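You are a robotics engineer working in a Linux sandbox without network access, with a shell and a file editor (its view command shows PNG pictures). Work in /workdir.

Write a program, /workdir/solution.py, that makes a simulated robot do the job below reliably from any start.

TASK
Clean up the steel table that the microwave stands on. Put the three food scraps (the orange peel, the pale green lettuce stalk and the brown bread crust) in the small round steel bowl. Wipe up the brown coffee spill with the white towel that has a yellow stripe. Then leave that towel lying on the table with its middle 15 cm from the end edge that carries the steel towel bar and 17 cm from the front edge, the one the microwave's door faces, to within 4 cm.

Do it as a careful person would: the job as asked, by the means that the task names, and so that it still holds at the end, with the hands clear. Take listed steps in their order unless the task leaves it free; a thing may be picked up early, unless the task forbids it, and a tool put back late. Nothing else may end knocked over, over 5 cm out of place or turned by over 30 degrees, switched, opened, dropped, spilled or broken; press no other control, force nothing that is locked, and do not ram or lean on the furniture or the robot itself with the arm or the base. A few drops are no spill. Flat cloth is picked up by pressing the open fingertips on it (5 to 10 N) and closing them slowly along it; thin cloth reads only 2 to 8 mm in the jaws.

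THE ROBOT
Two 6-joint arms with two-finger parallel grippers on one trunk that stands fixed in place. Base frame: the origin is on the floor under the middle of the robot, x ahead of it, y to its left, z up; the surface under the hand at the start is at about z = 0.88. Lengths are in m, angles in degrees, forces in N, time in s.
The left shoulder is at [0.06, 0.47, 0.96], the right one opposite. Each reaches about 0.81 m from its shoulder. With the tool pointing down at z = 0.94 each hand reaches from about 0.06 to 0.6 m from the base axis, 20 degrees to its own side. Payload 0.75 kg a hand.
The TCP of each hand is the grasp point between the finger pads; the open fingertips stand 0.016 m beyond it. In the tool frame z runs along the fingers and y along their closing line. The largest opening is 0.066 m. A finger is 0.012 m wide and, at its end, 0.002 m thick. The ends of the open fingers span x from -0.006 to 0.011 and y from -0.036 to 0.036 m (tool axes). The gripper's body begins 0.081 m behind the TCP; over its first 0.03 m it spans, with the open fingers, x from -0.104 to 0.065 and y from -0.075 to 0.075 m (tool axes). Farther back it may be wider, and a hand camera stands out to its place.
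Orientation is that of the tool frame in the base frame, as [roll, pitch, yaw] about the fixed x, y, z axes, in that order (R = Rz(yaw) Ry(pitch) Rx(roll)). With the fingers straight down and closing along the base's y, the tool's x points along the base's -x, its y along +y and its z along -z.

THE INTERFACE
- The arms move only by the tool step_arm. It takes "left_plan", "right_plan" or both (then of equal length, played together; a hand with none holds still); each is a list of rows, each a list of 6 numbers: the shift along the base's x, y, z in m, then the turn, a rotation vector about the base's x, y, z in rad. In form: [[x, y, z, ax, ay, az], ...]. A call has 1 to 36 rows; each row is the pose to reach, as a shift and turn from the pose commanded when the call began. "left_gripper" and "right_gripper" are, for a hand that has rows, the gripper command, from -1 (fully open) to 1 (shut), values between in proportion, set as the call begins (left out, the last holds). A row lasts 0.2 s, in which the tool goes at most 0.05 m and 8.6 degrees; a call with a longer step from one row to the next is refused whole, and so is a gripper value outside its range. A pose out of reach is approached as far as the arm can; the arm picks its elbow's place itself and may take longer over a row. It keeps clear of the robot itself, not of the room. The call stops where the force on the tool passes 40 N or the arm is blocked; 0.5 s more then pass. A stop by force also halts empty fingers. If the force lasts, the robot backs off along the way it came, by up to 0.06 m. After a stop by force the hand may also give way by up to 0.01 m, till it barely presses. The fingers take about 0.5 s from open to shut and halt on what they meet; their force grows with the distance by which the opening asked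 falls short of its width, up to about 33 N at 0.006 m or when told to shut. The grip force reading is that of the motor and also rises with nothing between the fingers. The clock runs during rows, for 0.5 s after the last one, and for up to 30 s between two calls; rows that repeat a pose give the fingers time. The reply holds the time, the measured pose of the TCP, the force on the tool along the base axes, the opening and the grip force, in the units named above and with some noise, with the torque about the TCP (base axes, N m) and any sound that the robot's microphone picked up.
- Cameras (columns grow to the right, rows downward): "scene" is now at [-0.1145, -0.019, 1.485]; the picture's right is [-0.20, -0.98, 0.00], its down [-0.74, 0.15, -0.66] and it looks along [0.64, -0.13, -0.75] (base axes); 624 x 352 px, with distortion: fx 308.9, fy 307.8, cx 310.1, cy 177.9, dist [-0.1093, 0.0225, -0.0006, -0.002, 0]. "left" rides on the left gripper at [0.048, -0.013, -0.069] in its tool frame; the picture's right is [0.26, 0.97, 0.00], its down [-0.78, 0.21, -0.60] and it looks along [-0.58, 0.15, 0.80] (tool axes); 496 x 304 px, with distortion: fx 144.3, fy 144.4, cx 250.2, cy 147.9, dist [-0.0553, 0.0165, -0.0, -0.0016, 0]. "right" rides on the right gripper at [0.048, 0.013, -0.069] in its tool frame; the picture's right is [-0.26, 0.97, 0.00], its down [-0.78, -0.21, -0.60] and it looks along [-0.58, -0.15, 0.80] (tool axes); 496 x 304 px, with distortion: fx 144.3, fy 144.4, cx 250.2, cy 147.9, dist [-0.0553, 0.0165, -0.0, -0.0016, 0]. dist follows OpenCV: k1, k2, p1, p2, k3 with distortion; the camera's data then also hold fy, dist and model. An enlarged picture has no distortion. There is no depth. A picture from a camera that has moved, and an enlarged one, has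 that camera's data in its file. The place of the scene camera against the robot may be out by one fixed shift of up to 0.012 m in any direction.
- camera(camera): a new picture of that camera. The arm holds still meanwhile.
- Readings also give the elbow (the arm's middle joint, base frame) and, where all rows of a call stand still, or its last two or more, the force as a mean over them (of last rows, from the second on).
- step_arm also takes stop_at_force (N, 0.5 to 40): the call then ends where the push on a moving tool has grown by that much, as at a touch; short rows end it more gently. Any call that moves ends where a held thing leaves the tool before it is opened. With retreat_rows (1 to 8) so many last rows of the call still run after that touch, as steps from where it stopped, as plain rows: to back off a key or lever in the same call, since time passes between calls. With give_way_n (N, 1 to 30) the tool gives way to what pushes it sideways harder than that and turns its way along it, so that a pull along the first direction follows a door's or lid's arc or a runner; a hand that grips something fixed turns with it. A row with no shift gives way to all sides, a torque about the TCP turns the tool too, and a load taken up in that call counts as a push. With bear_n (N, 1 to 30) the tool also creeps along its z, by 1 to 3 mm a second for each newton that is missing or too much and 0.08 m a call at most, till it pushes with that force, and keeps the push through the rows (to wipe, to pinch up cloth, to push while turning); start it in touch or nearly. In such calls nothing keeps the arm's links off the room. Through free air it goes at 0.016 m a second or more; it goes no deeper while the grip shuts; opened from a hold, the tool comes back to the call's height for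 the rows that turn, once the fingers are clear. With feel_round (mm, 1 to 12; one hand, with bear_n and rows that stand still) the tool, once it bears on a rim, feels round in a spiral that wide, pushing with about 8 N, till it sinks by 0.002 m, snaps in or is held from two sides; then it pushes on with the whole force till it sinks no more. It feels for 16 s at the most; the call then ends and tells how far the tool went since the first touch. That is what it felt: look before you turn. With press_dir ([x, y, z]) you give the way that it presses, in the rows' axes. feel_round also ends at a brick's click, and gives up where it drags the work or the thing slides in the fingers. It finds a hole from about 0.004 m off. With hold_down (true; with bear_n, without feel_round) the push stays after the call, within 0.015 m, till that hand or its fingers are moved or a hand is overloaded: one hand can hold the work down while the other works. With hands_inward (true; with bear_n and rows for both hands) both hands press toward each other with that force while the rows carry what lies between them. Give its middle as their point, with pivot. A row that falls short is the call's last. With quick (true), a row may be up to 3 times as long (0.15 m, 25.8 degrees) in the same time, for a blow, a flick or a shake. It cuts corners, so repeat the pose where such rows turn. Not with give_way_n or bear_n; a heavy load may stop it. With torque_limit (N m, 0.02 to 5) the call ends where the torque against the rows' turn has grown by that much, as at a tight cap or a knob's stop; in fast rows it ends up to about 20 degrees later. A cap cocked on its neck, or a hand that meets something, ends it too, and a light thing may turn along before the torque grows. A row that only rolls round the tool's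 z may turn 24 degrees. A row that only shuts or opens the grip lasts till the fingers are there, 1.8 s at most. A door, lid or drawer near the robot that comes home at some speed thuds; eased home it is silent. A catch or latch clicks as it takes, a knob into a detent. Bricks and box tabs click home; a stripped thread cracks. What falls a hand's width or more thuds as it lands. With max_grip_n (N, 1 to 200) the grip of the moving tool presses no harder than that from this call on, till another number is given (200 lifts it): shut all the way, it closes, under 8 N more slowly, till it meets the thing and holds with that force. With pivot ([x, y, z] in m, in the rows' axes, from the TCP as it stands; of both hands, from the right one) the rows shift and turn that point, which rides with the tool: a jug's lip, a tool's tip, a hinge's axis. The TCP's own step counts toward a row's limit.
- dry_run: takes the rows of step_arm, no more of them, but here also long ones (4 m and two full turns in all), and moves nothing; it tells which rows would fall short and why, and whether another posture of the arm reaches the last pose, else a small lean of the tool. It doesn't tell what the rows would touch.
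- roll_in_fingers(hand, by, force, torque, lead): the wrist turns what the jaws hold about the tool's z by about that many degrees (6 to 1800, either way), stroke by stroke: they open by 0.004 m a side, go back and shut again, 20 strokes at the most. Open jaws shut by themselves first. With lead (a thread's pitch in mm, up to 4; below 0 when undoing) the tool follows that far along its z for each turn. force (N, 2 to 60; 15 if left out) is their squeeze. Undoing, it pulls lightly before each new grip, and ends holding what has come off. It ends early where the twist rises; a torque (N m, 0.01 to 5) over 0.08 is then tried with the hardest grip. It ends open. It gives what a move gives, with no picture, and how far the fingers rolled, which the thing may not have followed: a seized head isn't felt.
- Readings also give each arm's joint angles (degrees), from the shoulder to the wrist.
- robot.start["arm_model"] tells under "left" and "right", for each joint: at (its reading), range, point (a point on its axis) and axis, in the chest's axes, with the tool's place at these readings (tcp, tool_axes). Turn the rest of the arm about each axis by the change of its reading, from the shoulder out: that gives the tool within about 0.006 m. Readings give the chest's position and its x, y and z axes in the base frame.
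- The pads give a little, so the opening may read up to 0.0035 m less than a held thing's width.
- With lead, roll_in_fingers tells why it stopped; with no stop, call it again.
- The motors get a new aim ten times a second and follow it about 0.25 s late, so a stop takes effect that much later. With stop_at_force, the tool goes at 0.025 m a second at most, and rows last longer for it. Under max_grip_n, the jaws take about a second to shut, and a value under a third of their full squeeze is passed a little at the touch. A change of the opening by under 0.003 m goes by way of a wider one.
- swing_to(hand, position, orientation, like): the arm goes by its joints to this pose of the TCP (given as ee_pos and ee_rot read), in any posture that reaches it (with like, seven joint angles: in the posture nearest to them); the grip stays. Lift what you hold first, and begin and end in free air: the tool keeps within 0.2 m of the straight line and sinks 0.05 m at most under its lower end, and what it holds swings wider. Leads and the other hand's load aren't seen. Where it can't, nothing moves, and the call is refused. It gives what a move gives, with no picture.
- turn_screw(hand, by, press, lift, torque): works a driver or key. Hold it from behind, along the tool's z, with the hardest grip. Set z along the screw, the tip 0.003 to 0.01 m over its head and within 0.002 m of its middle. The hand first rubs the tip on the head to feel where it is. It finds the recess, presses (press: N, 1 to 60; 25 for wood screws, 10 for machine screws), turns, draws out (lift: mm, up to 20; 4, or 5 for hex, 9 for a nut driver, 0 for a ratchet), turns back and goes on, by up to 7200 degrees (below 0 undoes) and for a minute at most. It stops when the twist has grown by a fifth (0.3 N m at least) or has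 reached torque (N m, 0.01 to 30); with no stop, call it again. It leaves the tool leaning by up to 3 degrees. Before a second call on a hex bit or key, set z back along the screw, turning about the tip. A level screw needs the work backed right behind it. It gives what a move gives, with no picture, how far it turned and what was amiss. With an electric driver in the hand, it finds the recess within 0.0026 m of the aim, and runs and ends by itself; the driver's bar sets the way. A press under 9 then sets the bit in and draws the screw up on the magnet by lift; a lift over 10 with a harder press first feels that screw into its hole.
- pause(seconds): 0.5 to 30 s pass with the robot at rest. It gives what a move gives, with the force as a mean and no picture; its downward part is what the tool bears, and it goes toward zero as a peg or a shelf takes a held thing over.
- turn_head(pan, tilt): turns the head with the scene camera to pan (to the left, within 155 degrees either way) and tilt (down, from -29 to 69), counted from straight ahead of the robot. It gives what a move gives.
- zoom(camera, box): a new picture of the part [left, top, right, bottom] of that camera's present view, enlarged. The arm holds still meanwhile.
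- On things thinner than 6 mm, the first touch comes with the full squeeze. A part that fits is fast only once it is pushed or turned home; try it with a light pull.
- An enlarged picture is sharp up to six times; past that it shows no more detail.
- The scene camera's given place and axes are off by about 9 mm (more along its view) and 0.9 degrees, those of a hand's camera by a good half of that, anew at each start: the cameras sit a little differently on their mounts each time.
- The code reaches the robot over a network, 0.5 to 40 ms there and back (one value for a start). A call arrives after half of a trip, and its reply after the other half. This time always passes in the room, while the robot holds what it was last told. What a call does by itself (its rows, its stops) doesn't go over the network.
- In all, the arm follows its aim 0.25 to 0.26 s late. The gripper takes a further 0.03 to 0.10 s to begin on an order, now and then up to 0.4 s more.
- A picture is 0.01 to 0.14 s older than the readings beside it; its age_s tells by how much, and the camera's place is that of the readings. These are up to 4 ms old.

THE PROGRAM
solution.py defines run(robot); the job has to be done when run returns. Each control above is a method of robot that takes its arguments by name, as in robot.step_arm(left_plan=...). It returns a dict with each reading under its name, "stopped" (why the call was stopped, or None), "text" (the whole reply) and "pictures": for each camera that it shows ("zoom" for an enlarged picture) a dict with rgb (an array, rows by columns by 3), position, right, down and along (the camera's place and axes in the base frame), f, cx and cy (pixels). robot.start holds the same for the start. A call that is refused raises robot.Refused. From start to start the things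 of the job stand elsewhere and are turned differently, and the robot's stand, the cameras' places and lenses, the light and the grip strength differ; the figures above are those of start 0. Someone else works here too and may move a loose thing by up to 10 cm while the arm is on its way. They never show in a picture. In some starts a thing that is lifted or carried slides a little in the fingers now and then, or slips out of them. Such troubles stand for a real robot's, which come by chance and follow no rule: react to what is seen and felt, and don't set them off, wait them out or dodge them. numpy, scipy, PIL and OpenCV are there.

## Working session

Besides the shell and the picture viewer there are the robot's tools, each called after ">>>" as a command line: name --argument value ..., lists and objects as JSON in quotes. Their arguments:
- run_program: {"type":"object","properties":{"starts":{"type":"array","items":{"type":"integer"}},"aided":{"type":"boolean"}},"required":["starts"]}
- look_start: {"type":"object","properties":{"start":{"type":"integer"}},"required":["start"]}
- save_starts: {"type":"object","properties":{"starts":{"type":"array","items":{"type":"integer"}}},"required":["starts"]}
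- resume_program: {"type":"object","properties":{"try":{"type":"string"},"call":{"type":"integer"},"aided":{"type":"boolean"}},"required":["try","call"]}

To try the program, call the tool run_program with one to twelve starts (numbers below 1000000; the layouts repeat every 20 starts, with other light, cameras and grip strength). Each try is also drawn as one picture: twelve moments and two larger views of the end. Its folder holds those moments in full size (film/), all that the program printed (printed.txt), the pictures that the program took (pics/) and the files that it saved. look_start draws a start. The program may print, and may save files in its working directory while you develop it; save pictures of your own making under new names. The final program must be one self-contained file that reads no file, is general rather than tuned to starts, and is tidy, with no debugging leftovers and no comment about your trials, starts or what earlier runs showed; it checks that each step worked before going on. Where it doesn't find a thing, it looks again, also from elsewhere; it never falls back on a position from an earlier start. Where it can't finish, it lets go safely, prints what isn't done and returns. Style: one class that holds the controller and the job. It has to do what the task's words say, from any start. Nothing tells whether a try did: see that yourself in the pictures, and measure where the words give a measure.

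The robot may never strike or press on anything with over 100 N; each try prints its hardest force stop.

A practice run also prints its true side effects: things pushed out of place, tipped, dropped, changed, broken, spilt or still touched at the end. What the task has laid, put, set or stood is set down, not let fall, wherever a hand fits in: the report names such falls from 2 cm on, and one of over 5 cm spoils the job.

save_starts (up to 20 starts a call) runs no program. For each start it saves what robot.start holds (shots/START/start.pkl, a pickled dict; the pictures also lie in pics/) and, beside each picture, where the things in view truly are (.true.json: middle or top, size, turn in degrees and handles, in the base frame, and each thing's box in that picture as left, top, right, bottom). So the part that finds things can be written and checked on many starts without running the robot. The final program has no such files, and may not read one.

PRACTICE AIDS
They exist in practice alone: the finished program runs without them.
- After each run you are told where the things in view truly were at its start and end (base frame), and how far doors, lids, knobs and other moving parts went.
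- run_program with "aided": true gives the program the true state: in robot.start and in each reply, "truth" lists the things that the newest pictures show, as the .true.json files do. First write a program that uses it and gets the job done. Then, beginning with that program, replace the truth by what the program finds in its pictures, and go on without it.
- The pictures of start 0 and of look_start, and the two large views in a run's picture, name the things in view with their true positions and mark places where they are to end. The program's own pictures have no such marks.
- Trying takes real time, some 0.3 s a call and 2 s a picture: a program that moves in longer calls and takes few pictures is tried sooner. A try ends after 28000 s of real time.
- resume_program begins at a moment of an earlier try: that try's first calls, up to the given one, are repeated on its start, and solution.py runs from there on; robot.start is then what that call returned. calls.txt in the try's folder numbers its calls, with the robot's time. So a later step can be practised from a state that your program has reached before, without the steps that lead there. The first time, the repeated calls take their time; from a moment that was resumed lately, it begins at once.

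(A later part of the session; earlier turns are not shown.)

```bash
cd /workdir; cat dev/p2_plan.py
```

```text
    # ------------------------------------------------------------------ the arm among the things

    def tool_axes(self, poses):
        """The tool's x, y and z axes as rows."""
        ahead, lean = self.unit(poses[..., 3]), np.radians(poses[..., 4:])
        return np.stack([np.concatenate([-ahead * np.cos(lean), -np.sin(lean)], axis=-1),
                         self.at_height(self.unit(poses[..., 3] + 90), 0.0),
                         np.concatenate([ahead * np.sin(lean), -np.cos(lean)], axis=-1)], axis=-2)

    def azimuth(self, hand, places):
        return self.bearing(places[..., :2] - self.shoulder[hand][:2])

    def unwound(self, hand, poses):
        """The poses with their headings within half a turn of the arm's own direction."""
        poses, azimuth = np.array(poses, float), self.azimuth(hand, poses)
        poses[..., 3] = azimuth + self.wrap(poses[..., 3] - azimuth)
        return poses

    def limbs(self, hand, poses):
        """The directions of upper arm, forearm and fingers."""
        fingers = self.tool_axes(poses)[..., 2, :]
        wrist = poses[..., :3] - WRIST_TO_TCP * fingers - self.shoulder[hand]
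        span = np.linalg.norm(wrist, axis=-1)
        slope = np.arcsin(wrist[..., 2] / span) + np.arccos(
            np.clip((UPPER_ARM ** 2 + span ** 2 - FOREARM ** 2) / (2 * UPPER_ARM * span), -1, 1))
        upper = self.at_height(self.unit(self.bearing(wrist)) * np.cos(slope)[..., None], np.sin(slope))
        return upper, (wrist - UPPER_ARM * upper) / FOREARM, fingers

    def jacobian(self, hand, poses):
        """For each joint from the base to the wrist, the shift and turn of the tool per rad."""
        upper, fore, fingers = self.limbs(hand, poses)
        from_wrist = WRIST_TO_TCP * fingers
        from_elbow = from_wrist + FOREARM * fore
        from_shoulder = from_elbow + UPPER_ARM * upper
        side = self.at_height(self.unit(self.bearing(from_shoulder - from_wrist) - 90), 0.0)
        bend = np.cross(fore, fingers)
        bend /= np.linalg.norm(bend, axis=-1, keepdims=True) + 1e-9
        axes = np.stack([np.broadcast_to(UP[:3], side.shape), side, side, fore, bend, fingers], axis=-2)
        levers = np.stack([from_shoulder, from_shoulder, from_elbow, from_wrist, from_wrist, from_wrist], axis=-2)
        return np.concatenate([np.cross(axes, levers), axes], axis=-1)

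    def spare_reach(self, hand, poses):
        """How much farther the arm could stretch; below zero where a joint would pass its range."""
        upper, fore, fingers = self.limbs(hand, poses)
        wrist = UPPER_ARM * upper + FOREARM * fore
        pitch = np.degrees(np.arccos(np.clip(np.sum(fore * fingers, axis=-1), -1, 1)))
        twist = self.wrap(poses[..., 3] - self.bearing(wrist))
        within = ((upper[..., 2] > 0.17) & (pitch > 15) & (pitch < 121) & (abs(twist) < 125)
                  & (np.hypot(wrist[..., 0], wrist[..., 1]) > 0.17))
        return np.where(within, UPPER_ARM + FOREARM - 0.004 - np.linalg.norm(wrist, axis=-1), -1.0)

    def balls(self, poses, shape):
        """Middles and radii of balls that ride with the tool."""
        return poses[..., None, :3] + shape[:, :3] @ self.tool_axes(poses), shape[:, 3]

    @staticmethod
    def finger_shape(opening):
        finger = FINGER + [0, opening / 2, 0, 0]
        return np.vstack([finger, finger * [1, -1, 1, 1]])

    @staticmethod
    def body_shape(hand):
        body = BODY.copy()
        body[CAMERA_BALL, 1] = -0.015 if hand == "left" else 0.015
        return body

    @staticmethod
    def box_gap(points, radii, low, high):
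        beyond = np.maximum(low - points, points - high)
        gap = np.linalg.norm(np.maximum(beyond, 0), axis=-1) + np.minimum(beyond.max(axis=-1), 0)
        return (gap - radii).min(axis=-1)

    def slab_gap(self, points, radii, thing, height):
        """The gap to a flat rectangular thing on the table."""
        local = (points[..., :2] - thing["xy"]) @ self.unit(thing["turn"] + np.array([0, 90])).T
        half = thing["size"] / 2
        return self.box_gap(self.at_height(local, points[..., 2]), radii,
                            np.r_[-half, 0], np.r_[half, TABLE_Z + height])

    def bowl_gap(self, points, radii):
        """The gap to the bowl's wall, which curves up from a flat bottom."""
        curve = BOWL_HEIGHT - 0.003
        out = np.maximum(np.linalg.norm(points[..., :2] - self.bowl["xy"], axis=-1) - (BOWL_RADIUS - curve), 0)
        over = points[..., 2] - TABLE_Z - BOWL_HEIGHT
        return (np.where(over < 0, abs(np.hypot(out, over) - curve), np.hypot(out - curve, over)) - radii).min(axis=-1)

    def furniture_gap(self, points, radii):
        """The gap to the microwave and to whatever stands beyond the table's far end."""
        local = self.at_height(self.to_table(points), points[..., 2])
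        beyond = np.array([[[TABLE_SIZE[0] + 0.05, 0.1, 0], [2, 1, 1.12]]])
        boxes = np.vstack([MICROWAVE + np.r_[self.microwave, 0], beyond])
        return np.min([self.box_gap(local, radii, *box) for box in boxes], axis=0)

    def gaps(self, hand, poses, opening, target=None):
        """The hand's gaps to the furniture, the table top, the bowl and the low things but the target."""
        body = self.body_shape(hand)
        points, radii = self.balls(poses, np.vstack([body, self.finger_shape(opening)]))
        low = [self.slab_gap(points, radii, scrap, SCRAP_HEIGHT) for scrap in self.scraps if scrap is not target]
        if self.towel is not None and self.towel is not target:
            low.append(self.slab_gap(points, radii, self.towel, 0.008))
        free = np.ones(poses.shape[:-1])
        return {"furniture": self.furniture_gap(points, radii),
                "table": (points[..., :len(body), 2] - body[:, 3]).min(axis=-1) - TABLE_Z,
                "bowl": free if self.bowl is None else self.bowl_gap(points, radii),
                "low": np.min(low + [free], axis=0)}

    @staticmethod
    def shortfall(value, wanted, scale):
        return (np.maximum(wanted - value, 0) / scale) ** 2

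    def risk(self, hand, poses, opening, target=None, bowl_room=0.02):
        """A cost that grows as room and reach run out, and is infinite where they have."""
        gaps, spare = self.gaps(hand, poses, opening, target), self.spare_reach(hand, poses)
        cost = (self.shortfall(gaps["furniture"], self.wanted_room, 0.007) + self.shortfall(gaps["table"], 0.02, 0.008)
                + self.shortfall(gaps["bowl"], bowl_room, 0.005) + self.shortfall(gaps["low"], 0.01, 0.004)
                + self.shortfall(spare, self.wanted_reach, 0.011))
        possible = (spare > 0.008) & (gaps["furniture"] > 0) & (gaps["table"] > 0.002) & (gaps["bowl"] > 0)
        return np.where(possible, cost, np.inf)

    # ------------------------------------------------------------------ planning

    @staticmethod
    def combinations(*choices):
        return [values.ravel() for values in np.meshgrid(*choices, indexing="ij")]

    def touching(self, xy, heading, lean):
        """Poses with the fingertips on the table on both sides of xy."""
        sin, cos = np.sin(np.radians(lean)), np.cos(np.radians(lean))
        return np.column_stack([xy - 0.011 * sin[:, None] * self.unit(heading),
                                TABLE_Z + 0.016 * cos + 0.011 * sin, heading, lean])

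    def backed_off(self, poses):
        """The poses raised, and drawn back as far as the fingers lean."""
        poses = poses + (HOVER + 0.03) * UP
        poses[..., :2] -= 0.045 * np.sin(np.radians(poses[..., 4:])) * self.unit(poses[..., 3])
        return poses

    def change(self, poses, earlier):
        """A cost for giving up an earlier plan."""
        if earlier is None:
            return 0.0
        return (self.wrap(poses[:, 3] - earlier[3]) / 15) ** 2 + ((poses[:, 4] - earlier[4]) / 10) ** 2

    def plan_grasp(self, hand, scrap, earlier=None):
        """The best (cost, pose, opening) to take a scrap."""
        side, skew, lean, short = self.combinations([0, 90, 180, 270], np.arange(-35, 36, 5),
                                                    np.arange(0, 53, 4), [-0.008, 0, 0.005, 0.01, 0.015])
        heading = scrap["turn"] + side + skew
        length = np.where(side % 180 == 0, *scrap["size"])
        poses = self.touching(scrap["xy"] - short[:, None] * self.unit(scrap["turn"] + side), heading, lean)
        cost = ((skew / 14) ** 2 + (lean / 35) ** 2 + (short / length * 6) ** 2 + self.change(poses, earlier)
                + (self.wrap(heading - self.azimuth(hand, poses)) / 90) ** 2)
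        for failed_hand, pose in self.failed_grasps:
            if failed_hand == hand and np.linalg.norm(pose[:2] - scrap["xy"]) < 0.04:
                cost += 3 * np.exp(-(self.wrap(heading - pose[3]) / 20) ** 2)
        usable = (self.spare_reach(hand, poses) > 0) & (short < 0.3 * length)
        poses, cost = poses[usable], cost[usable]
        best = (np.inf, None, None)
        for opening in (FULL_OPENING, 0.058, 0.05, 0.043) if len(poses) else ():
            slack = self.slab_gap(*self.balls(poses, self.finger_shape(opening)), scrap, SCRAP_HEIGHT)
            stages = np.array([poses, poses + HOVER * UP, self.backed_off(poses)])
            total = (cost + self.shortfall(slack, 0.014, 0.003) + np.where(slack > 0.004, 0, np.inf)
                     + self.risk(hand, stages, opening, scrap).max(axis=0))
            if total.min() < best[0]:
                best = (total.min(), self.unwound(hand, poses[total.argmin()]), opening)
        return best

    def load_shape(self, scrap, pose):
        """Balls in tool axes for a scrap gripped at this pose: its middle, then its corners."""
        corners = np.array([[0, 0], [1, 1], [1, -1], [-1, 1], [-1, -1]]) * (scrap["size"] - SCRAP_HEIGHT) / 2
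        points = self.at_height(scrap["xy"] + corners @ self.unit(scrap["turn"] + np.array([0, 90])),
                                TABLE_Z + SCRAP_HEIGHT / 2)
        return np.column_stack([(points - pose[:3]) @ self.tool_axes(pose).T, np.full(5, SCRAP_HEIGHT / 2)])

    def plan_drop(self, hand, load, earlier=None):
        """The best (cost, pose) to let go of a load low in the bowl, beside what lies there or is still to come."""
        bowl, offsets = self.bowl["xy"], np.arange(-0.025, 0.026, 0.0125)
        outward = self.unit(self.azimuth(hand, bowl) + np.array([0, 90]))
        twist, lean, far, aside = self.combinations(np.arange(-60, 61, 15), [0, 10, 20, 28, 35, 40, 45, 50, 55, 60, 65],
                                                    offsets, offsets)
        poses = np.column_stack([np.zeros((len(lean), 3)), self.azimuth(hand, bowl) + twist, lean])
        poses[:, :2] = bowl + np.column_stack([far, aside]) @ outward - self.balls(poses, load)[0][:, 0, :2]
        wanted = 0.025 if self.delivered < SCRAP_COUNT - 1 else 0.01
        cost = (((np.hypot(far, aside) - wanted) / 0.012) ** 2 + (twist / 60) ** 2 + (lean / 40) ** 2
                + self.change(poses, earlier))
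        usable = self.spare_reach(hand, poses + CARRY_Z * UP) > 0
        if not usable.any():
            return np.inf, None
        poses, cost = poses[usable] + np.arange(CARRY_Z, TABLE_Z + 0.02, -0.006)[:, None, None] * UP, cost[usable]
        points, radii = self.balls(poses, load)
        risk = self.risk(hand, poses, 2 * abs(load[:, 1]).max() + SCRAP_HEIGHT + 0.01, bowl_room=0.011)
        risk[self.bowl_gap(points, radii) < 0.001] = np.inf
        for other in self.in_bowl:
            risk[(np.linalg.norm(points[..., None, :] - np.r_[bowl, 0] - other, axis=-1) < SCRAP_HEIGHT).any(axis=(2, 3))] = np.inf
        height = points[..., 0, 2] - SCRAP_HEIGHT / 2 - TABLE_Z - 0.004
        total = cost + np.maximum.accumulate(risk) + np.where(height < 0.045, (height / 0.009) ** 2, np.inf)
        return total.min(), self.unwound(hand, poses[np.unravel_index(total.argmin(), total.shape)])

    def plan_relay(self, giver, taker, target=None):
        """The best (cost, pose) to set a scrap down on the table where the other hand can take it."""
        spots = self.to_base(self.grid(np.arange(0.06, 0.8, 0.025), np.arange(0.055, 0.3, 0.025)).reshape(-1, 2))
        headings, leans = np.arange(0, 360, 15), np.arange(0, 49, 8)
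        index, heading, lean = self.combinations(np.arange(len(spots)), headings, leans)
        poses = self.touching(spots[index], heading, lean)
        costs = {}
        for hand in (giver, taker):
            cost = np.full(len(poses), np.inf)
            usable = self.spare_reach(hand, poses) > 0
            cost[usable] = self.risk(hand, poses[usable], FULL_OPENING, target, 0.03) + (lean[usable] / 35) ** 2
            costs[hand] = cost.reshape(len(spots), len(headings), len(leans))
        taking = costs[taker].min(axis=2, keepdims=True)
        total = costs[giver] + np.minimum(taking, np.roll(taking, len(headings) // 2, axis=1))
        room = self.shortfall(self.to_table(spots)[:, 1], 0.1, 0.04)
        for thing, height in [(scrap, SCRAP_HEIGHT) for scrap in self.scraps] + [(self.towel, 0.008)]:
            if thing is not None and thing is not target:
                gap = self.slab_gap(self.at_height(spots, TABLE_Z)[:, None], 0.035, thing, height)
                room += self.shortfall(gap, 0.02, 0.005)
        total += room[:, None, None]
        return total.min(), self.unwound(giver, poses[total.argmin()])

    def plan_pinch(self, path):
        """The hand and the pose that can pinch the towel squarely at its middle and slide it along a path of (u, v)."""
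        places, options = np.vstack([self.towel["xy"], self.to_base(path)]), []
        for hand, side, skew, lean in itertools.product(HANDS, range(0, 360, 90), (0, -10, 10), range(0, 33, 4)):
            heading = self.towel["turn"] + side + skew
            poses = self.touching(places, *np.outer([heading, lean], np.ones(len(places)))) + TOWEL_HEIGHT * UP
            twist = self.wrap(heading - self.azimuth(hand, poses[0]))
            cost = (self.risk(hand, poses, FULL_OPENING, self.towel).max() + ((lean - 16) / 16) ** 2
                    + (twist / 40) ** 2 + (skew / 7) ** 2)
            options.append((cost, hand, self.unwound(hand, poses[0])))
        cost, hand, pose = min(options, key=lambda option: option[0])
        if np.isinf(cost):
            raise Trouble("no hand can slide the towel there")
        return hand, pose

    def plan_look(self, hand, spot):
        """A pose well clear of the furniture from which the hand's camera looks down on a spot, if there is one."""
        back, aside, lean = self.combinations([0.04, 0.1, 0.16], [0, 0.04, 0.08], [0, 15, 30])
        heading = np.full(len(lean), self.azimuth(hand, spot))
        places = spot - back[:, None] * self.unit(heading) - aside[:, None] * self.axes[1]
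        poses = np.column_stack([self.at_height(places, SEARCH_Z), heading, lean])
        cost = (self.risk(hand, poses, FULL_OPENING) + (back + aside) / 0.05 + lean / 20
                + self.shortfall(self.gaps(hand, poses, FULL_OPENING)["furniture"], 0.075, 0.015))
        return poses[cost.argmin()] if cost.min() < 12 else None

    def plan_route(self, hand, start, goal, target=None):
        """Waypoints to the goal: straight, or round a corner where that leaves more room."""
        share, back, rise, lean = self.combinations([0.5, 0.1, 0.9], [0, 0.03, 0.07, 0.13], [0, 0.03, 0.08], [0, 1, 2])
        corners = start + share[:, None] * (goal - start) + rise[:, None] * UP
        corners[:, :2] -= back[:, None] * self.axes[1]
        corners[:, 4] = np.choose(lean, [corners[:, 4], start[4], goal[4]])
        steps = np.linspace(0, 1, 16)[:, None, None]
        ways = np.concatenate([start + steps * (corners - start), corners + steps * (goal - corners)])
        gaps, spare = self.gaps(hand, ways, self.opening[hand], target), self.spare_reach(hand, ways)
        wanted = {"furniture": 0.04, "table": 0.02, "bowl": 0.02, "low": 0.02}
        cost = back / 0.05 + rise / 0.03 + 0.2 * (lean > 0) + 0.1 * (share != 0.5)
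        cost += sum(self.shortfall(gaps[name], wanted[name], 0.004).mean(axis=0) for name in wanted)
        cost += self.shortfall(np.maximum(spare, -0.01), 0.035, 0.005).mean(axis=0)
        for name in ("furniture", "bowl"):
            cost[gaps[name].min(axis=0) < np.minimum(0.004, gaps[name][[0, -1]].min(axis=0) - 0.004)] = np.inf
        if self.load[hand] is not None:
            cost += 20 * (~self.on_table(ways, 0.04)).mean(axis=0)
        if np.isinf(cost.min()):
            raise Trouble("there is no free way for the hand")
        return [corners[cost.argmin()], goal]
```

```bash
cd /workdir; cat dev/p3_motion.py dev/p4_look.py
```

```text
    # ------------------------------------------------------------------ moving

    def reading(self, hand, name):
        return np.array(self.readings[f"{hand}_{name}"])

    def rotation(self, hand):
        return Rotation.from_euler("xyz", self.reading(hand, "ee_rot"), degrees=True)

    def misreading(self, hand, poses):
        """The shift and turn from where the tool is read to where it is."""
        return self.offsets[hand] @ self.jacobian(hand, poses)

    def pose(self, hand):
        error = np.zeros(6)
        for _ in range(3):
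            _, across, fingers = (Rotation.from_rotvec(error[3:]) * self.rotation(hand)).as_matrix().T
            heading = self.bearing(across) - 90
            lean = np.degrees(np.arctan2(fingers[:2] @ self.unit(heading), -fingers[2]))
            pose = np.r_[self.reading(hand, "ee_pos") + error[:3], heading, lean]
            error = self.misreading(hand, pose)
        return self.unwound(hand, pose)

    def play(self, hand, rows, **options):
        """Run rows in as many calls as it takes, and tell why they were stopped, if they were."""
        places, turns = rows[:, :3], Rotation.from_rotvec(rows[:, 3:])
        place, turn = np.zeros(3), Rotation.identity()
        for first in range(0, len(rows), 36):
            part = slice(first, first + 36)
            plan = np.column_stack([places[part] - place, (turns[part] * turn.inv()).as_rotvec()])
            try:
                self.readings = self.robot.step_arm(**{f"{hand}_plan": plan.tolist()}, **options)
            except self.robot.Refused as refusal:
                raise Trouble(f"a move was refused ({refusal})") from refusal
            if self.readings["stopped"] or "bear_n" in options:
                self.lead[hand], self.trend[hand] = np.zeros(2), np.zeros(2)
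            if self.readings["stopped"]:
                return self.readings["stopped"]
            place, turn = places[part][-1], turns[part][-1]
        return None

    @staticmethod
    def in_steps(corners, stride):
        """Points along a line of corners, at most a stride and 6 degrees apart."""
        points = [corners[0]]
        for start, end in zip(corners, corners[1:]):
            count = max(np.linalg.norm((end - start)[:3]) / stride, np.linalg.norm((end - start)[3:]) / 6, 1)
            points.extend(np.linspace(start, end, int(np.ceil(count)) + 1)[1:])
        return np.array(points)

    def leads(self, hand, poses):
        """Shifts and turns by which the aim runs ahead of the poses, for sag and friction in shoulder and elbow."""
        upper, fore = (np.arctan2(limb[:, 2], np.linalg.norm(limb[:, :2], axis=1))
                       for limb in self.limbs(hand, poses)[:2])
        reaches = np.linalg.norm(poses[1:, :2] - self.shoulder[hand][:2], axis=1)
        angles = [self.lead[hand]]
        for move, reach in zip(np.degrees(np.diff([upper, fore - upper])).T, reaches):
            self.trend[hand] = np.clip(self.trend[hand] + move / 0.7, -1, 1)
            wanted = SAG * (reach - SAG_FROM) + FRICTION_LAG * reach * self.trend[hand]
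            limit = 0.6 if len(angles) > 1 else 2.2
            angles.append(angles[-1] + np.clip(wanted - angles[-1], -limit, limit))
        self.lead[hand] = angles[-1]
        leads = (np.radians(angles)[..., None] * self.jacobian(hand, poses)[:, 1:3]).sum(axis=1)
        return np.vstack([leads[1], leads[1:]]) - leads[0]

    def follow(self, hand, waypoints, stride=0.035, led=True, **options):
        self.parked[hand] = False
        poses = self.in_steps([self.pose(hand), *waypoints], stride)
        aims = (self.leads(hand, poses) if led else 0) - self.misreading(hand, poses)
        frames = Rotation.from_matrix(self.tool_axes(poses).transpose(0, 2, 1))
        turns = Rotation.from_rotvec(aims[:, 3:]) * frames * self.rotation(hand).inv()
        rows = np.hstack([poses[:, :3] + aims[:, :3] - self.reading(hand, "ee_pos"), turns.as_rotvec()])
        if np.linalg.norm(rows[0, 3:]) > 0.08:
            rows = np.vstack([rows[0] / 2, rows])
        stopped = self.play(hand, rows, **options)
        if stopped:
            self.give_up(hand, stopped)

    def give_up(self, hand, stopped):
        """End a move that was stopped, and from now on leave more of what was short."""
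        if "left the tool" in stopped:
            self.load[hand] = None
            raise Trouble(f"what the {hand} hand held slipped out")
        pose = self.pose(hand)
        if self.spare_reach(hand, pose) < self.wanted_reach:
            self.wanted_reach += 0.015
        if self.microwave is not None and self.gaps(hand, pose, FULL_OPENING)["furniture"] < self.wanted_room:
            self.wanted_room += 0.01
        raise Trouble(f"the {hand} hand was stopped ({stopped})")

    def shift(self, hand, by):
        """Move without turning."""
        self.follow(hand, [self.pose(hand) + np.r_[by, 0, 0]], 0.015)

    def settle(self, hand, goal, tolerance):
        """Make up for what the soft joints fall short by; the height matters least."""
        for _ in range(4):
            error = (goal - self.pose(hand))[:3]
            if np.linalg.norm(error * [1, 1, 0.5]) < tolerance:
                return
            self.shift(hand, error * min(0.85, 0.03 / np.linalg.norm(error)))
        if np.linalg.norm((goal - self.pose(hand))[:3]) > 0.02:
            raise Trouble(f"the {hand} hand does not get to its place")

    def rest_pose(self, hand, azimuth):
        """Drawn in close to the shoulder and high, where the arm can swing freely."""
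        return np.r_[self.shoulder[hand][:2] + PARK_RADIUS * self.unit(azimuth), PARK_Z, azimuth, 0]

    def swing(self, hand, start, end):
        return [self.rest_pose(hand, azimuth) for azimuth in np.linspace(start, end, int(abs(end - start) / 17) + 2)]

    def travel(self, hand, goal, target=None, tolerance=0.008):
        """Go to a pose over the table by a free way."""
        start, way = self.pose(hand), []
        if self.parked[hand]:
            way = self.swing(hand, self.azimuth(hand, start), self.azimuth(hand, goal))
            start = way[-1]
        self.follow(hand, way + self.plan_route(hand, start, goal, target), 0.035 if self.load[hand] is None else 0.025)
        self.settle(hand, goal, tolerance)

    def park(self, hand):
        """Draw the arm in and swing it outward, out of the scene camera's view."""
        if self.parked[hand]:
            return
        here = self.pose(hand)
        way = self.swing(hand, self.azimuth(hand, here), 70 if hand == "left" else -70)
        if self.microwave is not None and here[2] < PARK_Z - 0.08:
            way = self.plan_route(hand, here, way[0]) + way[1:]
        self.follow(hand, way)
        self.parked[hand] = True

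    def set_opening(self, hand, opening, rows=2, **options):
        self.opening[hand] = opening = float(np.clip(opening, 0, FULL_OPENING))
        options[f"{hand}_gripper"] = 1 - 2 * opening / FULL_OPENING
        return self.play(hand, np.zeros((rows, 6)), **options)

    def sink(self, hand, pose):
        """Creep down to a pose, or until something bears the hand; tell the height that is left."""
        idle = 0
        for _ in range(25):
            error = (pose - self.pose(hand))[:3]
            if -error[2] < 0.002 or idle >= 9:
                break
            rows = np.zeros((int(np.clip(-error[2] / 0.003, 3, 5)), 6))
            if -error[2] > 0.017 and not idle:
                rows[:, :2] = np.clip(0.7 * error[:2], -0.003, 0.003)
            stopped = self.play(hand, rows, bear_n=3, press_dir=DOWN)
            if stopped:
                self.give_up(hand, stopped)
            idle = idle + len(rows) if (pose - self.pose(hand))[2] - error[2] < 0.0012 else 0
        return self.pose(hand)[2] - pose[2]

    def rise(self, hand, height):
        """Go straight up by about this much."""
        goal = self.pose(hand)[2] + height
        for _ in range(3):
            short = goal - self.pose(hand)[2]
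            if short < 0.006:
                return
            self.shift(hand, [0, 0, short + 0.003])

    # ------------------------------------------------------------------ looking

    def picture(self, camera, box=None):
        """A picture or an enlargement with the camera's true place, as far as that is known."""
        if box is None:
            pic = self.robot.camera(camera=camera)["pictures"][camera]
        else:
            pic = self.robot.zoom(camera=camera, box=box)["pictures"]["zoom"]
        if camera == "scene":
            return self.corrected(pic, self.head_error, pic["position"])
        if box is None:
            self.calibrate(camera, pic, self.pose(camera))
        return self.corrected(pic, self.misreading(camera, self.pose(camera)), self.reading(camera, "ee_pos"))

    def calibrate(self, hand, pic, pose):
        """Work out the joints' offsets from all that the hand's camera has shown so far."""
        self.edges[hand].append((self.find_edges(pic, hand), self.jacobian(hand, pose)[:, 3:]))
        if sum(len(edges) for edges, _ in self.edges[hand]) > 20:
            self.offsets[hand] = self.fit_angles(self.edges[hand], OFFSET_SPREAD)

    def enlargement(self, camera, view, places):
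        """An enlargement, exposed for itself, of the part of a camera's view that shows these places."""
        corners = self.project(view, self.at_height(places, TABLE_Z))
        size = np.array(view["rgb"].shape[1::-1])
        low = np.clip(corners.min(axis=0), 0, size - 40)
        high = np.clip(corners.max(axis=0), low + 30, size)
        return self.picture(camera, [int(value) for value in (*low, *high)])

    def zoom(self, us, vs):
        return self.enlargement("scene", self.view, self.to_base(self.grid(us, vs).reshape(-1, 2)))

    def turn_head(self, pan, tilt):
        self.head_error[3:] = 0
        self.readings = self.robot.turn_head(pan=float(np.clip(pan, -150, 150)), tilt=float(np.clip(tilt, 0, 68)))
        self.view = self.picture("scene")

    def face_table(self):
        toward = self.at_height(self.to_base([0.35, 0.27]), TABLE_Z) - self.view["position"]
        self.turn_head(self.bearing(toward), np.degrees(np.arctan2(-toward[2], np.linalg.norm(toward[:2]))))

    def level_head(self):
        """Take out the head camera's tilt."""
        self.head_error[3:5] = self.fit_angles([(self.find_edges(self.view), np.eye(3))], np.radians([1, 1, 1.5]))[:2]
        self.view = self.corrected(self.view, self.head_error, self.view["position"])
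        self.find_table(self.view)

    def locate_table(self):
        pan, tilt = self.readings["head pan, tilt"]
        for turn, dip in [(0, tilt)] + list(itertools.product((0, 35, -35, 80, -80), (38, 25))):
            self.turn_head(pan + turn, dip)
            if not self.find_table(self.view):
                continue
            self.face_table()
            if self.find_table(self.view):
                self.level_head()
                close = self.zoom((-0.08, 0.84), (-0.03, 0.45))
                self.refine_table(close)
                self.microwave = self.find_microwave(self.view, close)
                if self.microwave is not None:
                    return
        raise Trouble("the table with the microwave was not found")

    def get_ready(self):
        """Move the arms out of the way, find the table, and calibrate the arms by its edges."""
        first_poses = {hand: self.pose(hand) for hand in HANDS}
        for hand in HANDS:
            self.insist(self.park, hand)
        self.locate_table()
        for hand in HANDS:
            self.calibrate(hand, self.robot.start["pictures"][hand], first_poses[hand])
            self.picture(hand)

    def realign(self, correction):
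        """Shift all that the head has seen, so that it agrees with a hand's camera."""
        self.head_error[:2] += correction
        self.corner = self.corner + correction
        self.view = dict(self.view, position=self.view["position"] + np.r_[correction, 0])
        for thing in (self.bowl, self.towel, *self.scraps):
            if thing is not None:
                thing["xy"] = thing["xy"] + correction

    def loose_scraps(self, pic, hidden=False):
        """Scraps that the picture shows outside the bowl, leaving out the towel's stripe."""
        if self.bowl is not None:
            hidden = hidden | self.bowl_mask(pic, self.bowl["xy"])
        scraps = self.find_scraps(pic, hidden)
        if self.towel is None:
            return scraps
        stripe = {"xy": self.towel["xy"] - STRIPE_TO_MIDDLE * self.towel["inward"], "turn": self.towel["turn"],
                  "size": np.array([TOWEL_SIZE[0], 0.016])}
        return [scrap for scrap in scraps
                if self.slab_gap(self.at_height([scrap["xy"]], TABLE_Z), 0, stripe, 0.01) > 0.008]

    def notice(self, pics):
        """Add the things that these pictures show, the closest view first, to those that are known."""
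        for pic in pics:
            self.towel = self.towel or self.find_towel(pic)
            if self.spill is None:
                self.spill = self.find_spill(pic)
        if self.bowl is None:
            place, score = self.find_bowl(pics[-1], self.to_base([0.42, 0.25]), 0.48)
            self.bowl = {"xy": place} if score > 0.4 else None
        sightings = [scrap for pic in pics for scrap in self.loose_scraps(pic)]
        for scrap in sorted(sightings, key=lambda scrap: not scrap["whole"]):
            if all(np.linalg.norm(scrap["xy"] - other["xy"]) > 0.028 for other in self.scraps):
                self.scraps.append(scrap)

    def look_from(self, hand, pose):
        self.travel(hand, pose, tolerance=0.015)
        self.notice([self.picture(hand)])

    def survey(self, enough):
        """With the arms out of the way, find the things anew; where that is not enough, look from elsewhere."""
        for hand in HANDS:
            self.insist(self.park, hand)
        self.bowl, self.towel, self.scraps = None, None, []
        self.notice([self.zoom((-0.02, 0.44), (-0.02, 0.4)), self.zoom((0.34, 0.8), (-0.02, 0.36)),
                     self.zoom((-0.08, 0.84), (-0.03, 0.45))])
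        if not enough():
            self.notice([self.picture("scene")])
        for hand in HANDS:
            for spot in self.to_base([[0.15, 0.3], [0.15, 0.1], [0.3, 0.15], [0.45, 0.17], [0.6, 0.17], [0.75, 0.17]]):
                pose = None if enough() else self.plan_look(hand, spot)
                if pose is not None:
                    self.attempt(self.look_from, hand, pose)
            self.insist(self.park, hand)
        return enough()

    def doubts(self, thing):
        """How often a hand's camera has missed a thing at this very place."""
        return sum(np.linalg.norm(self.to_table(thing["xy"]) - place) < 0.008 for place in self.disputed)

    def dispute(self, thing, name):
        """Take a thing to have been moved, unless the head has seen it there again and again."""
        if self.doubts(thing) < 2:
            self.disputed.append(self.to_table(thing["xy"]))
            raise Trouble(f"{name} is no longer where it was")

    def check_scrap(self, hand, scrap, may_be_hidden=False):
        """Look at a scrap with the hand's camera and line the head's view of things up with it."""
        view = self.picture(hand)
        close = self.enlargement(hand, view, scrap["xy"] + 0.06 * self.unit(np.arange(0, 360, 30)))
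        seen = self.loose_scraps(close) + self.loose_scraps(view)

        def believable(miss):
            shared = any(np.linalg.norm(known["xy"] + miss - other["xy"]) < 0.01
                         for known in self.scraps if known is not scrap for other in seen)
            return np.linalg.norm(miss) < (0.05 if shared or self.doubts(scrap) else 0.016)

        matches = [other for other in seen if believable(other["xy"] - scrap["xy"])]
        if not matches:
            if not may_be_hidden or any(np.linalg.norm(other["xy"] - scrap["xy"]) < 0.04 for other in seen):
                self.dispute(scrap, "a scrap")
            return
        match = min(matches, key=lambda other: np.linalg.norm(other["xy"] - scrap["xy"]) + 0.02 * (not other["whole"])
                    + 0.03 * abs(np.log(other["size"].prod() / scrap["size"].prod())))
        self.realign(match["xy"] - scrap["xy"])
        self.lined_up.add(hand)
        if match["whole"] and match["size"].prod() > 0.7 * scrap["size"].prod():
            square = scrap["size"][0] < 1.25 * scrap["size"][1]
            scrap["turn"] += self.wrap(match["turn"] - scrap["turn"], 90 if square else 180)

    def check_bowl(self):
        """Look past the hand whether the bowl still stands where it stood, and tell if so."""
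        u, v = self.to_table(self.bowl["xy"])
        place, score = self.find_bowl(self.zoom((u - 0.19, u + 0.19), (v - 0.15, v + 0.22)), self.bowl["xy"], 0.12)
        if score < 0.25:
            raise Trouble("the bowl is no longer where it was")
        if np.linalg.norm(place - self.bowl["xy"]) < 0.008:
            return True
        self.bowl["xy"] = place
        return False

    def check_towel(self, hand):
        """Look whether the hand's camera shows the towel where the head saw it."""
        view = self.picture(hand)
        close = self.enlargement(hand, view, self.towel["xy"] + 0.14 * self.unit(np.arange(0, 360, 30)))
        seen = self.find_towel(close) or self.find_towel(view)
        if seen is None or np.linalg.norm(seen["xy"] - self.towel["xy"]) > 0.03:
            self.dispute(self.towel, "the towel")

    def tints(self):
        """A grid of (u, v) around the spill, how brown the table looks there, and where it lies bare."""
        low, high = self.spill.min(axis=0) - 0.07, self.spill.max(axis=0) + [0.07, 0.12]
        cells = self.grid(*[np.arange(first, last, 0.003) for first, last in zip(low, high)])
        pic, places = self.zoom(*zip(low, high)), self.to_base(cells)
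        red, _, blue = cv2.split(self.smoothed(pic, 2) + 10)
        tint, bare = self.sample(pic, np.log(red / blue), places, TABLE_Z)
        points = self.at_height(places, TABLE_Z)[..., None, :]
        bare &= self.on_table(places, 0.015) & (self.furniture_gap(points, 0) > 0.04)
        for thing in (self.towel, *self.scraps):
            bare &= self.slab_gap(points, 0, thing, SCRAP_HEIGHT) > 0.018
        return cells, tint, bare

    def clean_tints(self):
        """How the table around the spill would look if it were clean."""
        cells, tint, bare = self.tints()
        spill = cv2.fillConvexPoly(np.zeros(tint.shape, np.uint8), np.int32((self.spill - cells[0, 0]) / 0.003), 1)
        bare &= cv2.dilate(spill, np.ones((9, 9))) == 0
        total, weight = (cv2.GaussianBlur(np.float32(values), (0, 0), 8) for values in (tint * bare, bare))
        return np.where(bare, tint, total / (weight + 1e-9))

    def find_stain(self, clean):
        """The (u, v) of all that looks browner than the clean table, if it is more than a few drops."""
        cells, tint, bare = self.tints()
        excess = tint - clean
        stains = self.blobs(self.opened(bare & (excess - np.percentile(excess[bare], 35) > 0.06)), 25)
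        return cells[np.any(stains, axis=0)] if stains else None
```

```bash
cd /workdir; cat dev/p6_towel.py dev/p7_job.py dev/debug_tail.py dev/brief.sh dev/log.sh
```

```text
    # ------------------------------------------------------------------ the towel

    def pinch_towel(self, hand, pose):
        """Press the open fingertips on the towel's middle and close them slowly along it."""
        self.set_opening(hand, FULL_OPENING, max_grip_n=200)
        over_stripe = -0.045 * self.towel["inward"] - 0.04 * self.unit(pose[3])
        self.travel(hand, pose + np.r_[over_stripe, 0.09, 0, 0], self.towel, 0.012)
        self.check_towel(hand)
        self.follow(hand, [pose + HOVER * UP], 0.02)
        self.settle(hand, pose + HOVER * UP, 0.008)
        self.sink(hand, pose)
        push, roll = PINCH_TRIES[self.failed_pinches % len(PINCH_TRIES)]
        if roll:
            self.play(hand, np.r_[0, 0, 0, np.radians(roll) * self.unit(pose[3]), 0][None])
        self.failed_pinches += 1
        self.set_opening(hand, FULL_OPENING, rows=10, bear_n=push, press_dir=DOWN)
        for opening in (0.05, 0.033, 0.016, 0, 0):
            self.set_opening(hand, opening, rows=3, bear_n=push, press_dir=DOWN)
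        self.check_pinch(hand)
        self.failed_pinches -= 1

    def check_pinch(self, hand):
        if not 0.0015 < self.reading(hand, "grip_width") < 0.025:
            raise Trouble("the towel is not between the fingers")

    def release_towel(self, hand):
        """Opening the fingers where they rest spreads the fold out again."""
        self.set_opening(hand, FULL_OPENING, rows=5)
        self.rise(hand, TABLE_Z + 0.08 - self.pose(hand)[2])

    def slide_towel(self, hand, pose, path):
        """Pinch the towel, slide its middle along a path of (u, v) under light pressure, and let go."""
        self.pinch_towel(hand, pose)
        offset = self.pose(hand)[:2] - self.towel["xy"]
        square = pose[3] - self.wrap(self.towel["turn"] - self.bearing(self.axes[1]), 90)
        for places in np.array_split(self.to_base(path) + offset, max(len(path) // 2, 1)):
            height = self.pose(hand)[2]
            self.follow(hand, [np.r_[xy, height, square, pose[4]] for xy in places], 0.016, led=False,
                        bear_n=5, press_dir=DOWN)
            self.check_pinch(hand)
        self.release_towel(hand)

    def wipe_path(self, stain):
        """Strokes to and fro over a stain, ending where the towel leaves the spill's place in view."""
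        low, high = stain.min(axis=0), stain.max(axis=0)
        spread = max((high[0] - low[0]) / 2 - 0.02, 0.01)
        lanes = np.maximum((low[0] + high[0]) / 2 + spread * np.array([0, 1, -1, 0.5, -0.5, 1, -1, 0]), 0.09)
        near, far = max(low[1] - 0.045, 0.11), high[1] + 0.035
        aside = self.spill[:, 1].min() - 0.115
        if aside < 0.08:
            aside = self.spill[:, 1].max() + 0.115
        return np.array([[u, v] for u in lanes for v in (near, far)] + [[lanes[-1], near], [lanes[-1], aside]])

    def find_towel_again(self):
        if not self.survey(lambda: self.towel and self.spill is not None):
            raise Trouble("the towel or the spill was not found")

    def wipe_spill(self):
        self.find_towel_again()
        clean, stain = self.clean_tints(), self.spill
        for _ in range(5):
            path = self.wipe_path(stain)
            wiped = self.attempt(self.slide_towel, *self.plan_pinch(path), path)
            self.find_towel_again()
            if wiped:
                stain = self.find_stain(clean)
            if stain is None:
                return
        raise Trouble("coffee is still on the table")

    def lay_towel(self):
        for tolerance in (0.012, 0.018, 0.022, 0.026, 0.03, 0.034):
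            if not self.survey(lambda: self.towel):
                raise Trouble("the towel was not found")
            if np.linalg.norm(self.to_table(self.towel["xy"]) - TOWEL_GOAL) < tolerance:
                return
            self.attempt(self.slide_towel, *self.plan_pinch([TOWEL_GOAL]), [TOWEL_GOAL])
        raise Trouble("the towel is not in its place")

    # ------------------------------------------------------------------ the job

    def attempt(self, action, hand, *details):
        """Tell whether an action of a hand worked; if not, leave that hand empty and off the table."""
        try:
            action(hand, *details)
        except Trouble as trouble:
            print(f"Looking again, because {trouble}.")
            self.insist(self.free_hand, hand)
            return False
        return True

    def insist(self, action, hand):
        """Do something that the job cannot go on without; if it is stopped, try again from higher up."""
        for _ in range(2):
            try:
                return action(hand)
            except Trouble as trouble:
                print(f"Trying again, because {trouble}.")
                self.play(hand, np.array([[0, 0, 0.012, 0, 0, 0], [0, 0, 0.024, 0, 0, 0]]))
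        return action(hand)

    def free_hand(self, hand):
        """Put back the scrap that the hand still holds, open it and lift it off the table."""
        if self.load[hand] is not None and self.holds(hand):
            self.rise(hand, CARRY_Z - self.pose(hand)[2] if self.pose(hand)[2] > TABLE_Z + 0.025 else 0.02)
            self.set_down(hand, self.load[hand]["from"])
        if self.load[hand] is None and self.opening[hand] == 0:
            self.set_opening(hand, FULL_OPENING, rows=5)
        self.load[hand] = None
        self.rise(hand, TABLE_Z + 0.045 - self.pose(hand)[2])

    def withdraw(self):
        for hand in HANDS:
            for step in (self.free_hand, self.park):
                try:
                    self.insist(step, hand)
                except Trouble as trouble:
                    print(f"The {hand} hand is not clear, because {trouble}.")

    def run(self):
        steps = {"putting the scraps in the bowl": self.clear_scraps, "wiping up the spill": self.wipe_spill,
                 "laying the towel in its place": self.lay_towel}
        try:
            self.get_ready()
        except Trouble as trouble:
            print(f"Not done: {', '.join(steps)}, because {trouble}.")
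            return
        for name, step in steps.items():
            try:
                step()
                print(f"Done: {name}.")
            except Trouble as trouble:
                print(f"Not done: {name}, because {trouble}.")
            self.withdraw()


def run(robot):
    TableCleaner(robot).run()


import time as _time, traceback as _tb
_log=open('log.txt','w'); np.set_printoptions(precision=4,suppress=True,linewidth=250)
def LOG(*a): print(*a,file=_log,flush=True)
class _Proxy:
    def __init__(s,r): s._r=r; s.start=r.start; s.Refused=r.Refused; s.n=0
    def __getattr__(s,name):
        f=getattr(s._r,name)
        def g(**kw):
            s.n+=1; r=f(**kw)
            if name=='step_arm':
                h='left' if 'left_plan' in kw else 'right'; p=np.array(kw[h+'_plan'])
                extra=[l for l in r['text'].split('\n') if not l.startswith(('t:','stops so far','left_','right_','chest','head pan','left joints','right joints'))]
                LOG(f"  #{s.n} t{r['t']:.1f} {h[0]} n{len(p)} d{(p[-1,:3]*1e3).round(0)}",{k:(round(v,2) if isinstance(v,float) else v) for k,v in kw.items() if 'plan' not in k and k!='press_dir'} or '',r[h+'_ee_pos'],r[h+'_ee_rot'],'F',r[h+'_contact_force'],'w',r[h+'_grip_width'],r[h+'_grip_force'],'STOP '+str(r['stopped'])[:75] if r['stopped'] else '',' '.join(x for x in extra if not x.startswith('stopped'))[:160])
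            else: LOG(f"  #{s.n} {name} {kw}")
            if name in('camera','zoom'):
                import json as _j
                for k,p in r['pictures'].items():
                    cv2.imwrite(f'c{s.n:03d}_{k}.png',p['rgb'][...,::-1]); _j.dump({a:(b.tolist() if isinstance(b,np.ndarray) else b) for a,b in p.items() if a!='rgb'},open(f'c{s.n:03d}_{k}.json','w'))
            if name in('camera','zoom') and r.get('truth'):
                LOG('      truth',[(t['name'][:6],t['centre'],t.get('yaw')) for t in r['truth'] if 'micro' not in t['name']])
            return r
        return g
def _short(x):
    if isinstance(x,dict): return 'pic' if 'rgb' in x else {k:_short(v) for k,v in x.items() if k not in('shape','inward')}
    if isinstance(x,(list,tuple)): return [_short(v) for v in x]
    if isinstance(x,np.ndarray): return x.round(4).tolist() if x.size<8 else f'arr{x.shape}'
    if isinstance(x,(float,np.floating)): return round(float(x),4)
    if callable(x): return 'fn'
    if isinstance(x,np.bool_): return bool(x)
    return x
def _trace(name,after=None):
    f=getattr(TableCleaner,name,None)
    if f is None: return
    def g(self,*a,**k):
        try: r=f(self,*a,**k)
        except Trouble as e:
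            LOG(name,'TROUBLE',e); raise
        LOG(name,_short(a),'->',_short(r),_short(after(self)) if after else ''); return r
    setattr(TableCleaner,name,g)
_trace('locate_table',lambda s:(s.corner,s.axes[1],s.microwave)); _trace('survey',lambda s:(s.bowl,s.towel,s.scraps))
_trace('put_in_bowl',lambda s:[p[0] for p in s.in_bowl]); _trace('lay_towel',lambda s:s.to_table(s.towel['xy'])); _trace('check_bowl',lambda s:s.bowl); _trace('check_scrap',lambda s:s.head_error[:2]); _trace('calibrate',lambda s:{h:np.degrees(s.offsets[h][[0,3,4,5]]).round(1) for h in HANDS}); _trace('level_head',lambda s:np.degrees(s.head_error[3:]).round(2))
for _n in 'choose_scrap pick_up set_down free_hand travel pinch_towel find_stain check_towel find_towel release_towel plan_pinch plan_drop_ sink'.split(): _trace(_n)
_fb=TableCleaner.find_bowl
def _fb2(self,pic,near,span):
    r=_fb(self,pic,near,span); LOG('   find_bowl',_short(near),span,'->',_short(r)); return r
TableCleaner.find_bowl=_fb2
_lo=TableCleaner.sink
def _lo2(self,hand,pose):
    if self.load[hand] is not None and self.bowl and np.linalg.norm(pose[:2]-self.bowl['xy'])<0.06:
        LOG('ABOVE',hand,_short(self.pose(hand)),_short(self.bowl['xy'])); self.robot.camera(camera=hand)
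    return _lo(self,hand,pose)
TableCleaner.sink=_lo2
def run(robot):
    t=_time.time(); p=_Proxy(robot); c=TableCleaner(p)
    try: c.run()
    except Exception: print(_tb.format_exc()[-900:])
    print('real',round(_time.time()-t),'sim',c.readings['t'],'calls',p.n)
#!/bin/bash
# usage: brief.sh run from to thing(6 letters) [width]
awk -v a=$2 -v b=$3 '/^  #/{n=substr($1,2)+0} n>=a&&n<=b' /workdir/runs/$1/log.txt | grep -v -E "find_bowl|^calibrate|^survey|find_towel|^free_hand|^travel|#[0-9]+ (zoom|camera)" | sed -E "s/, 'size': \[[0-9., ]*\], 'whole': (True|False)//g; s/ -> None//; s/'xy': //g; s/'turn': //g; s/truth.*\('$4', (\[[^]]*\], [-0-9.a-zA-Z]*).*/   $4 \1/" | grep -v "truth" | uniq | awk '/bear_n.: 3/{b=$0; k++; next} {if(k){print b, "(x" k ")"; k=0} print}' | cut -c1-${5:-175}
#!/bin/bash
# usage: log.sh run from to  (call numbers)
awk -v a=$2 -v b=$3 '/^  #/{n=substr($1,2)+0} n>=a&&n<=b' /workdir/runs/$1/log.txt | grep -v -E '^      truth|find_towel|#[0-9]+ (zoom|camera)' | sed -E "s/, 'size': \[[0-9., ]*\], 'whole': True, 'green': (True|False)//g; s/ -> None//; s/'xy': //g; s/'turn': //g" | cut -c1-${4:-210}
```

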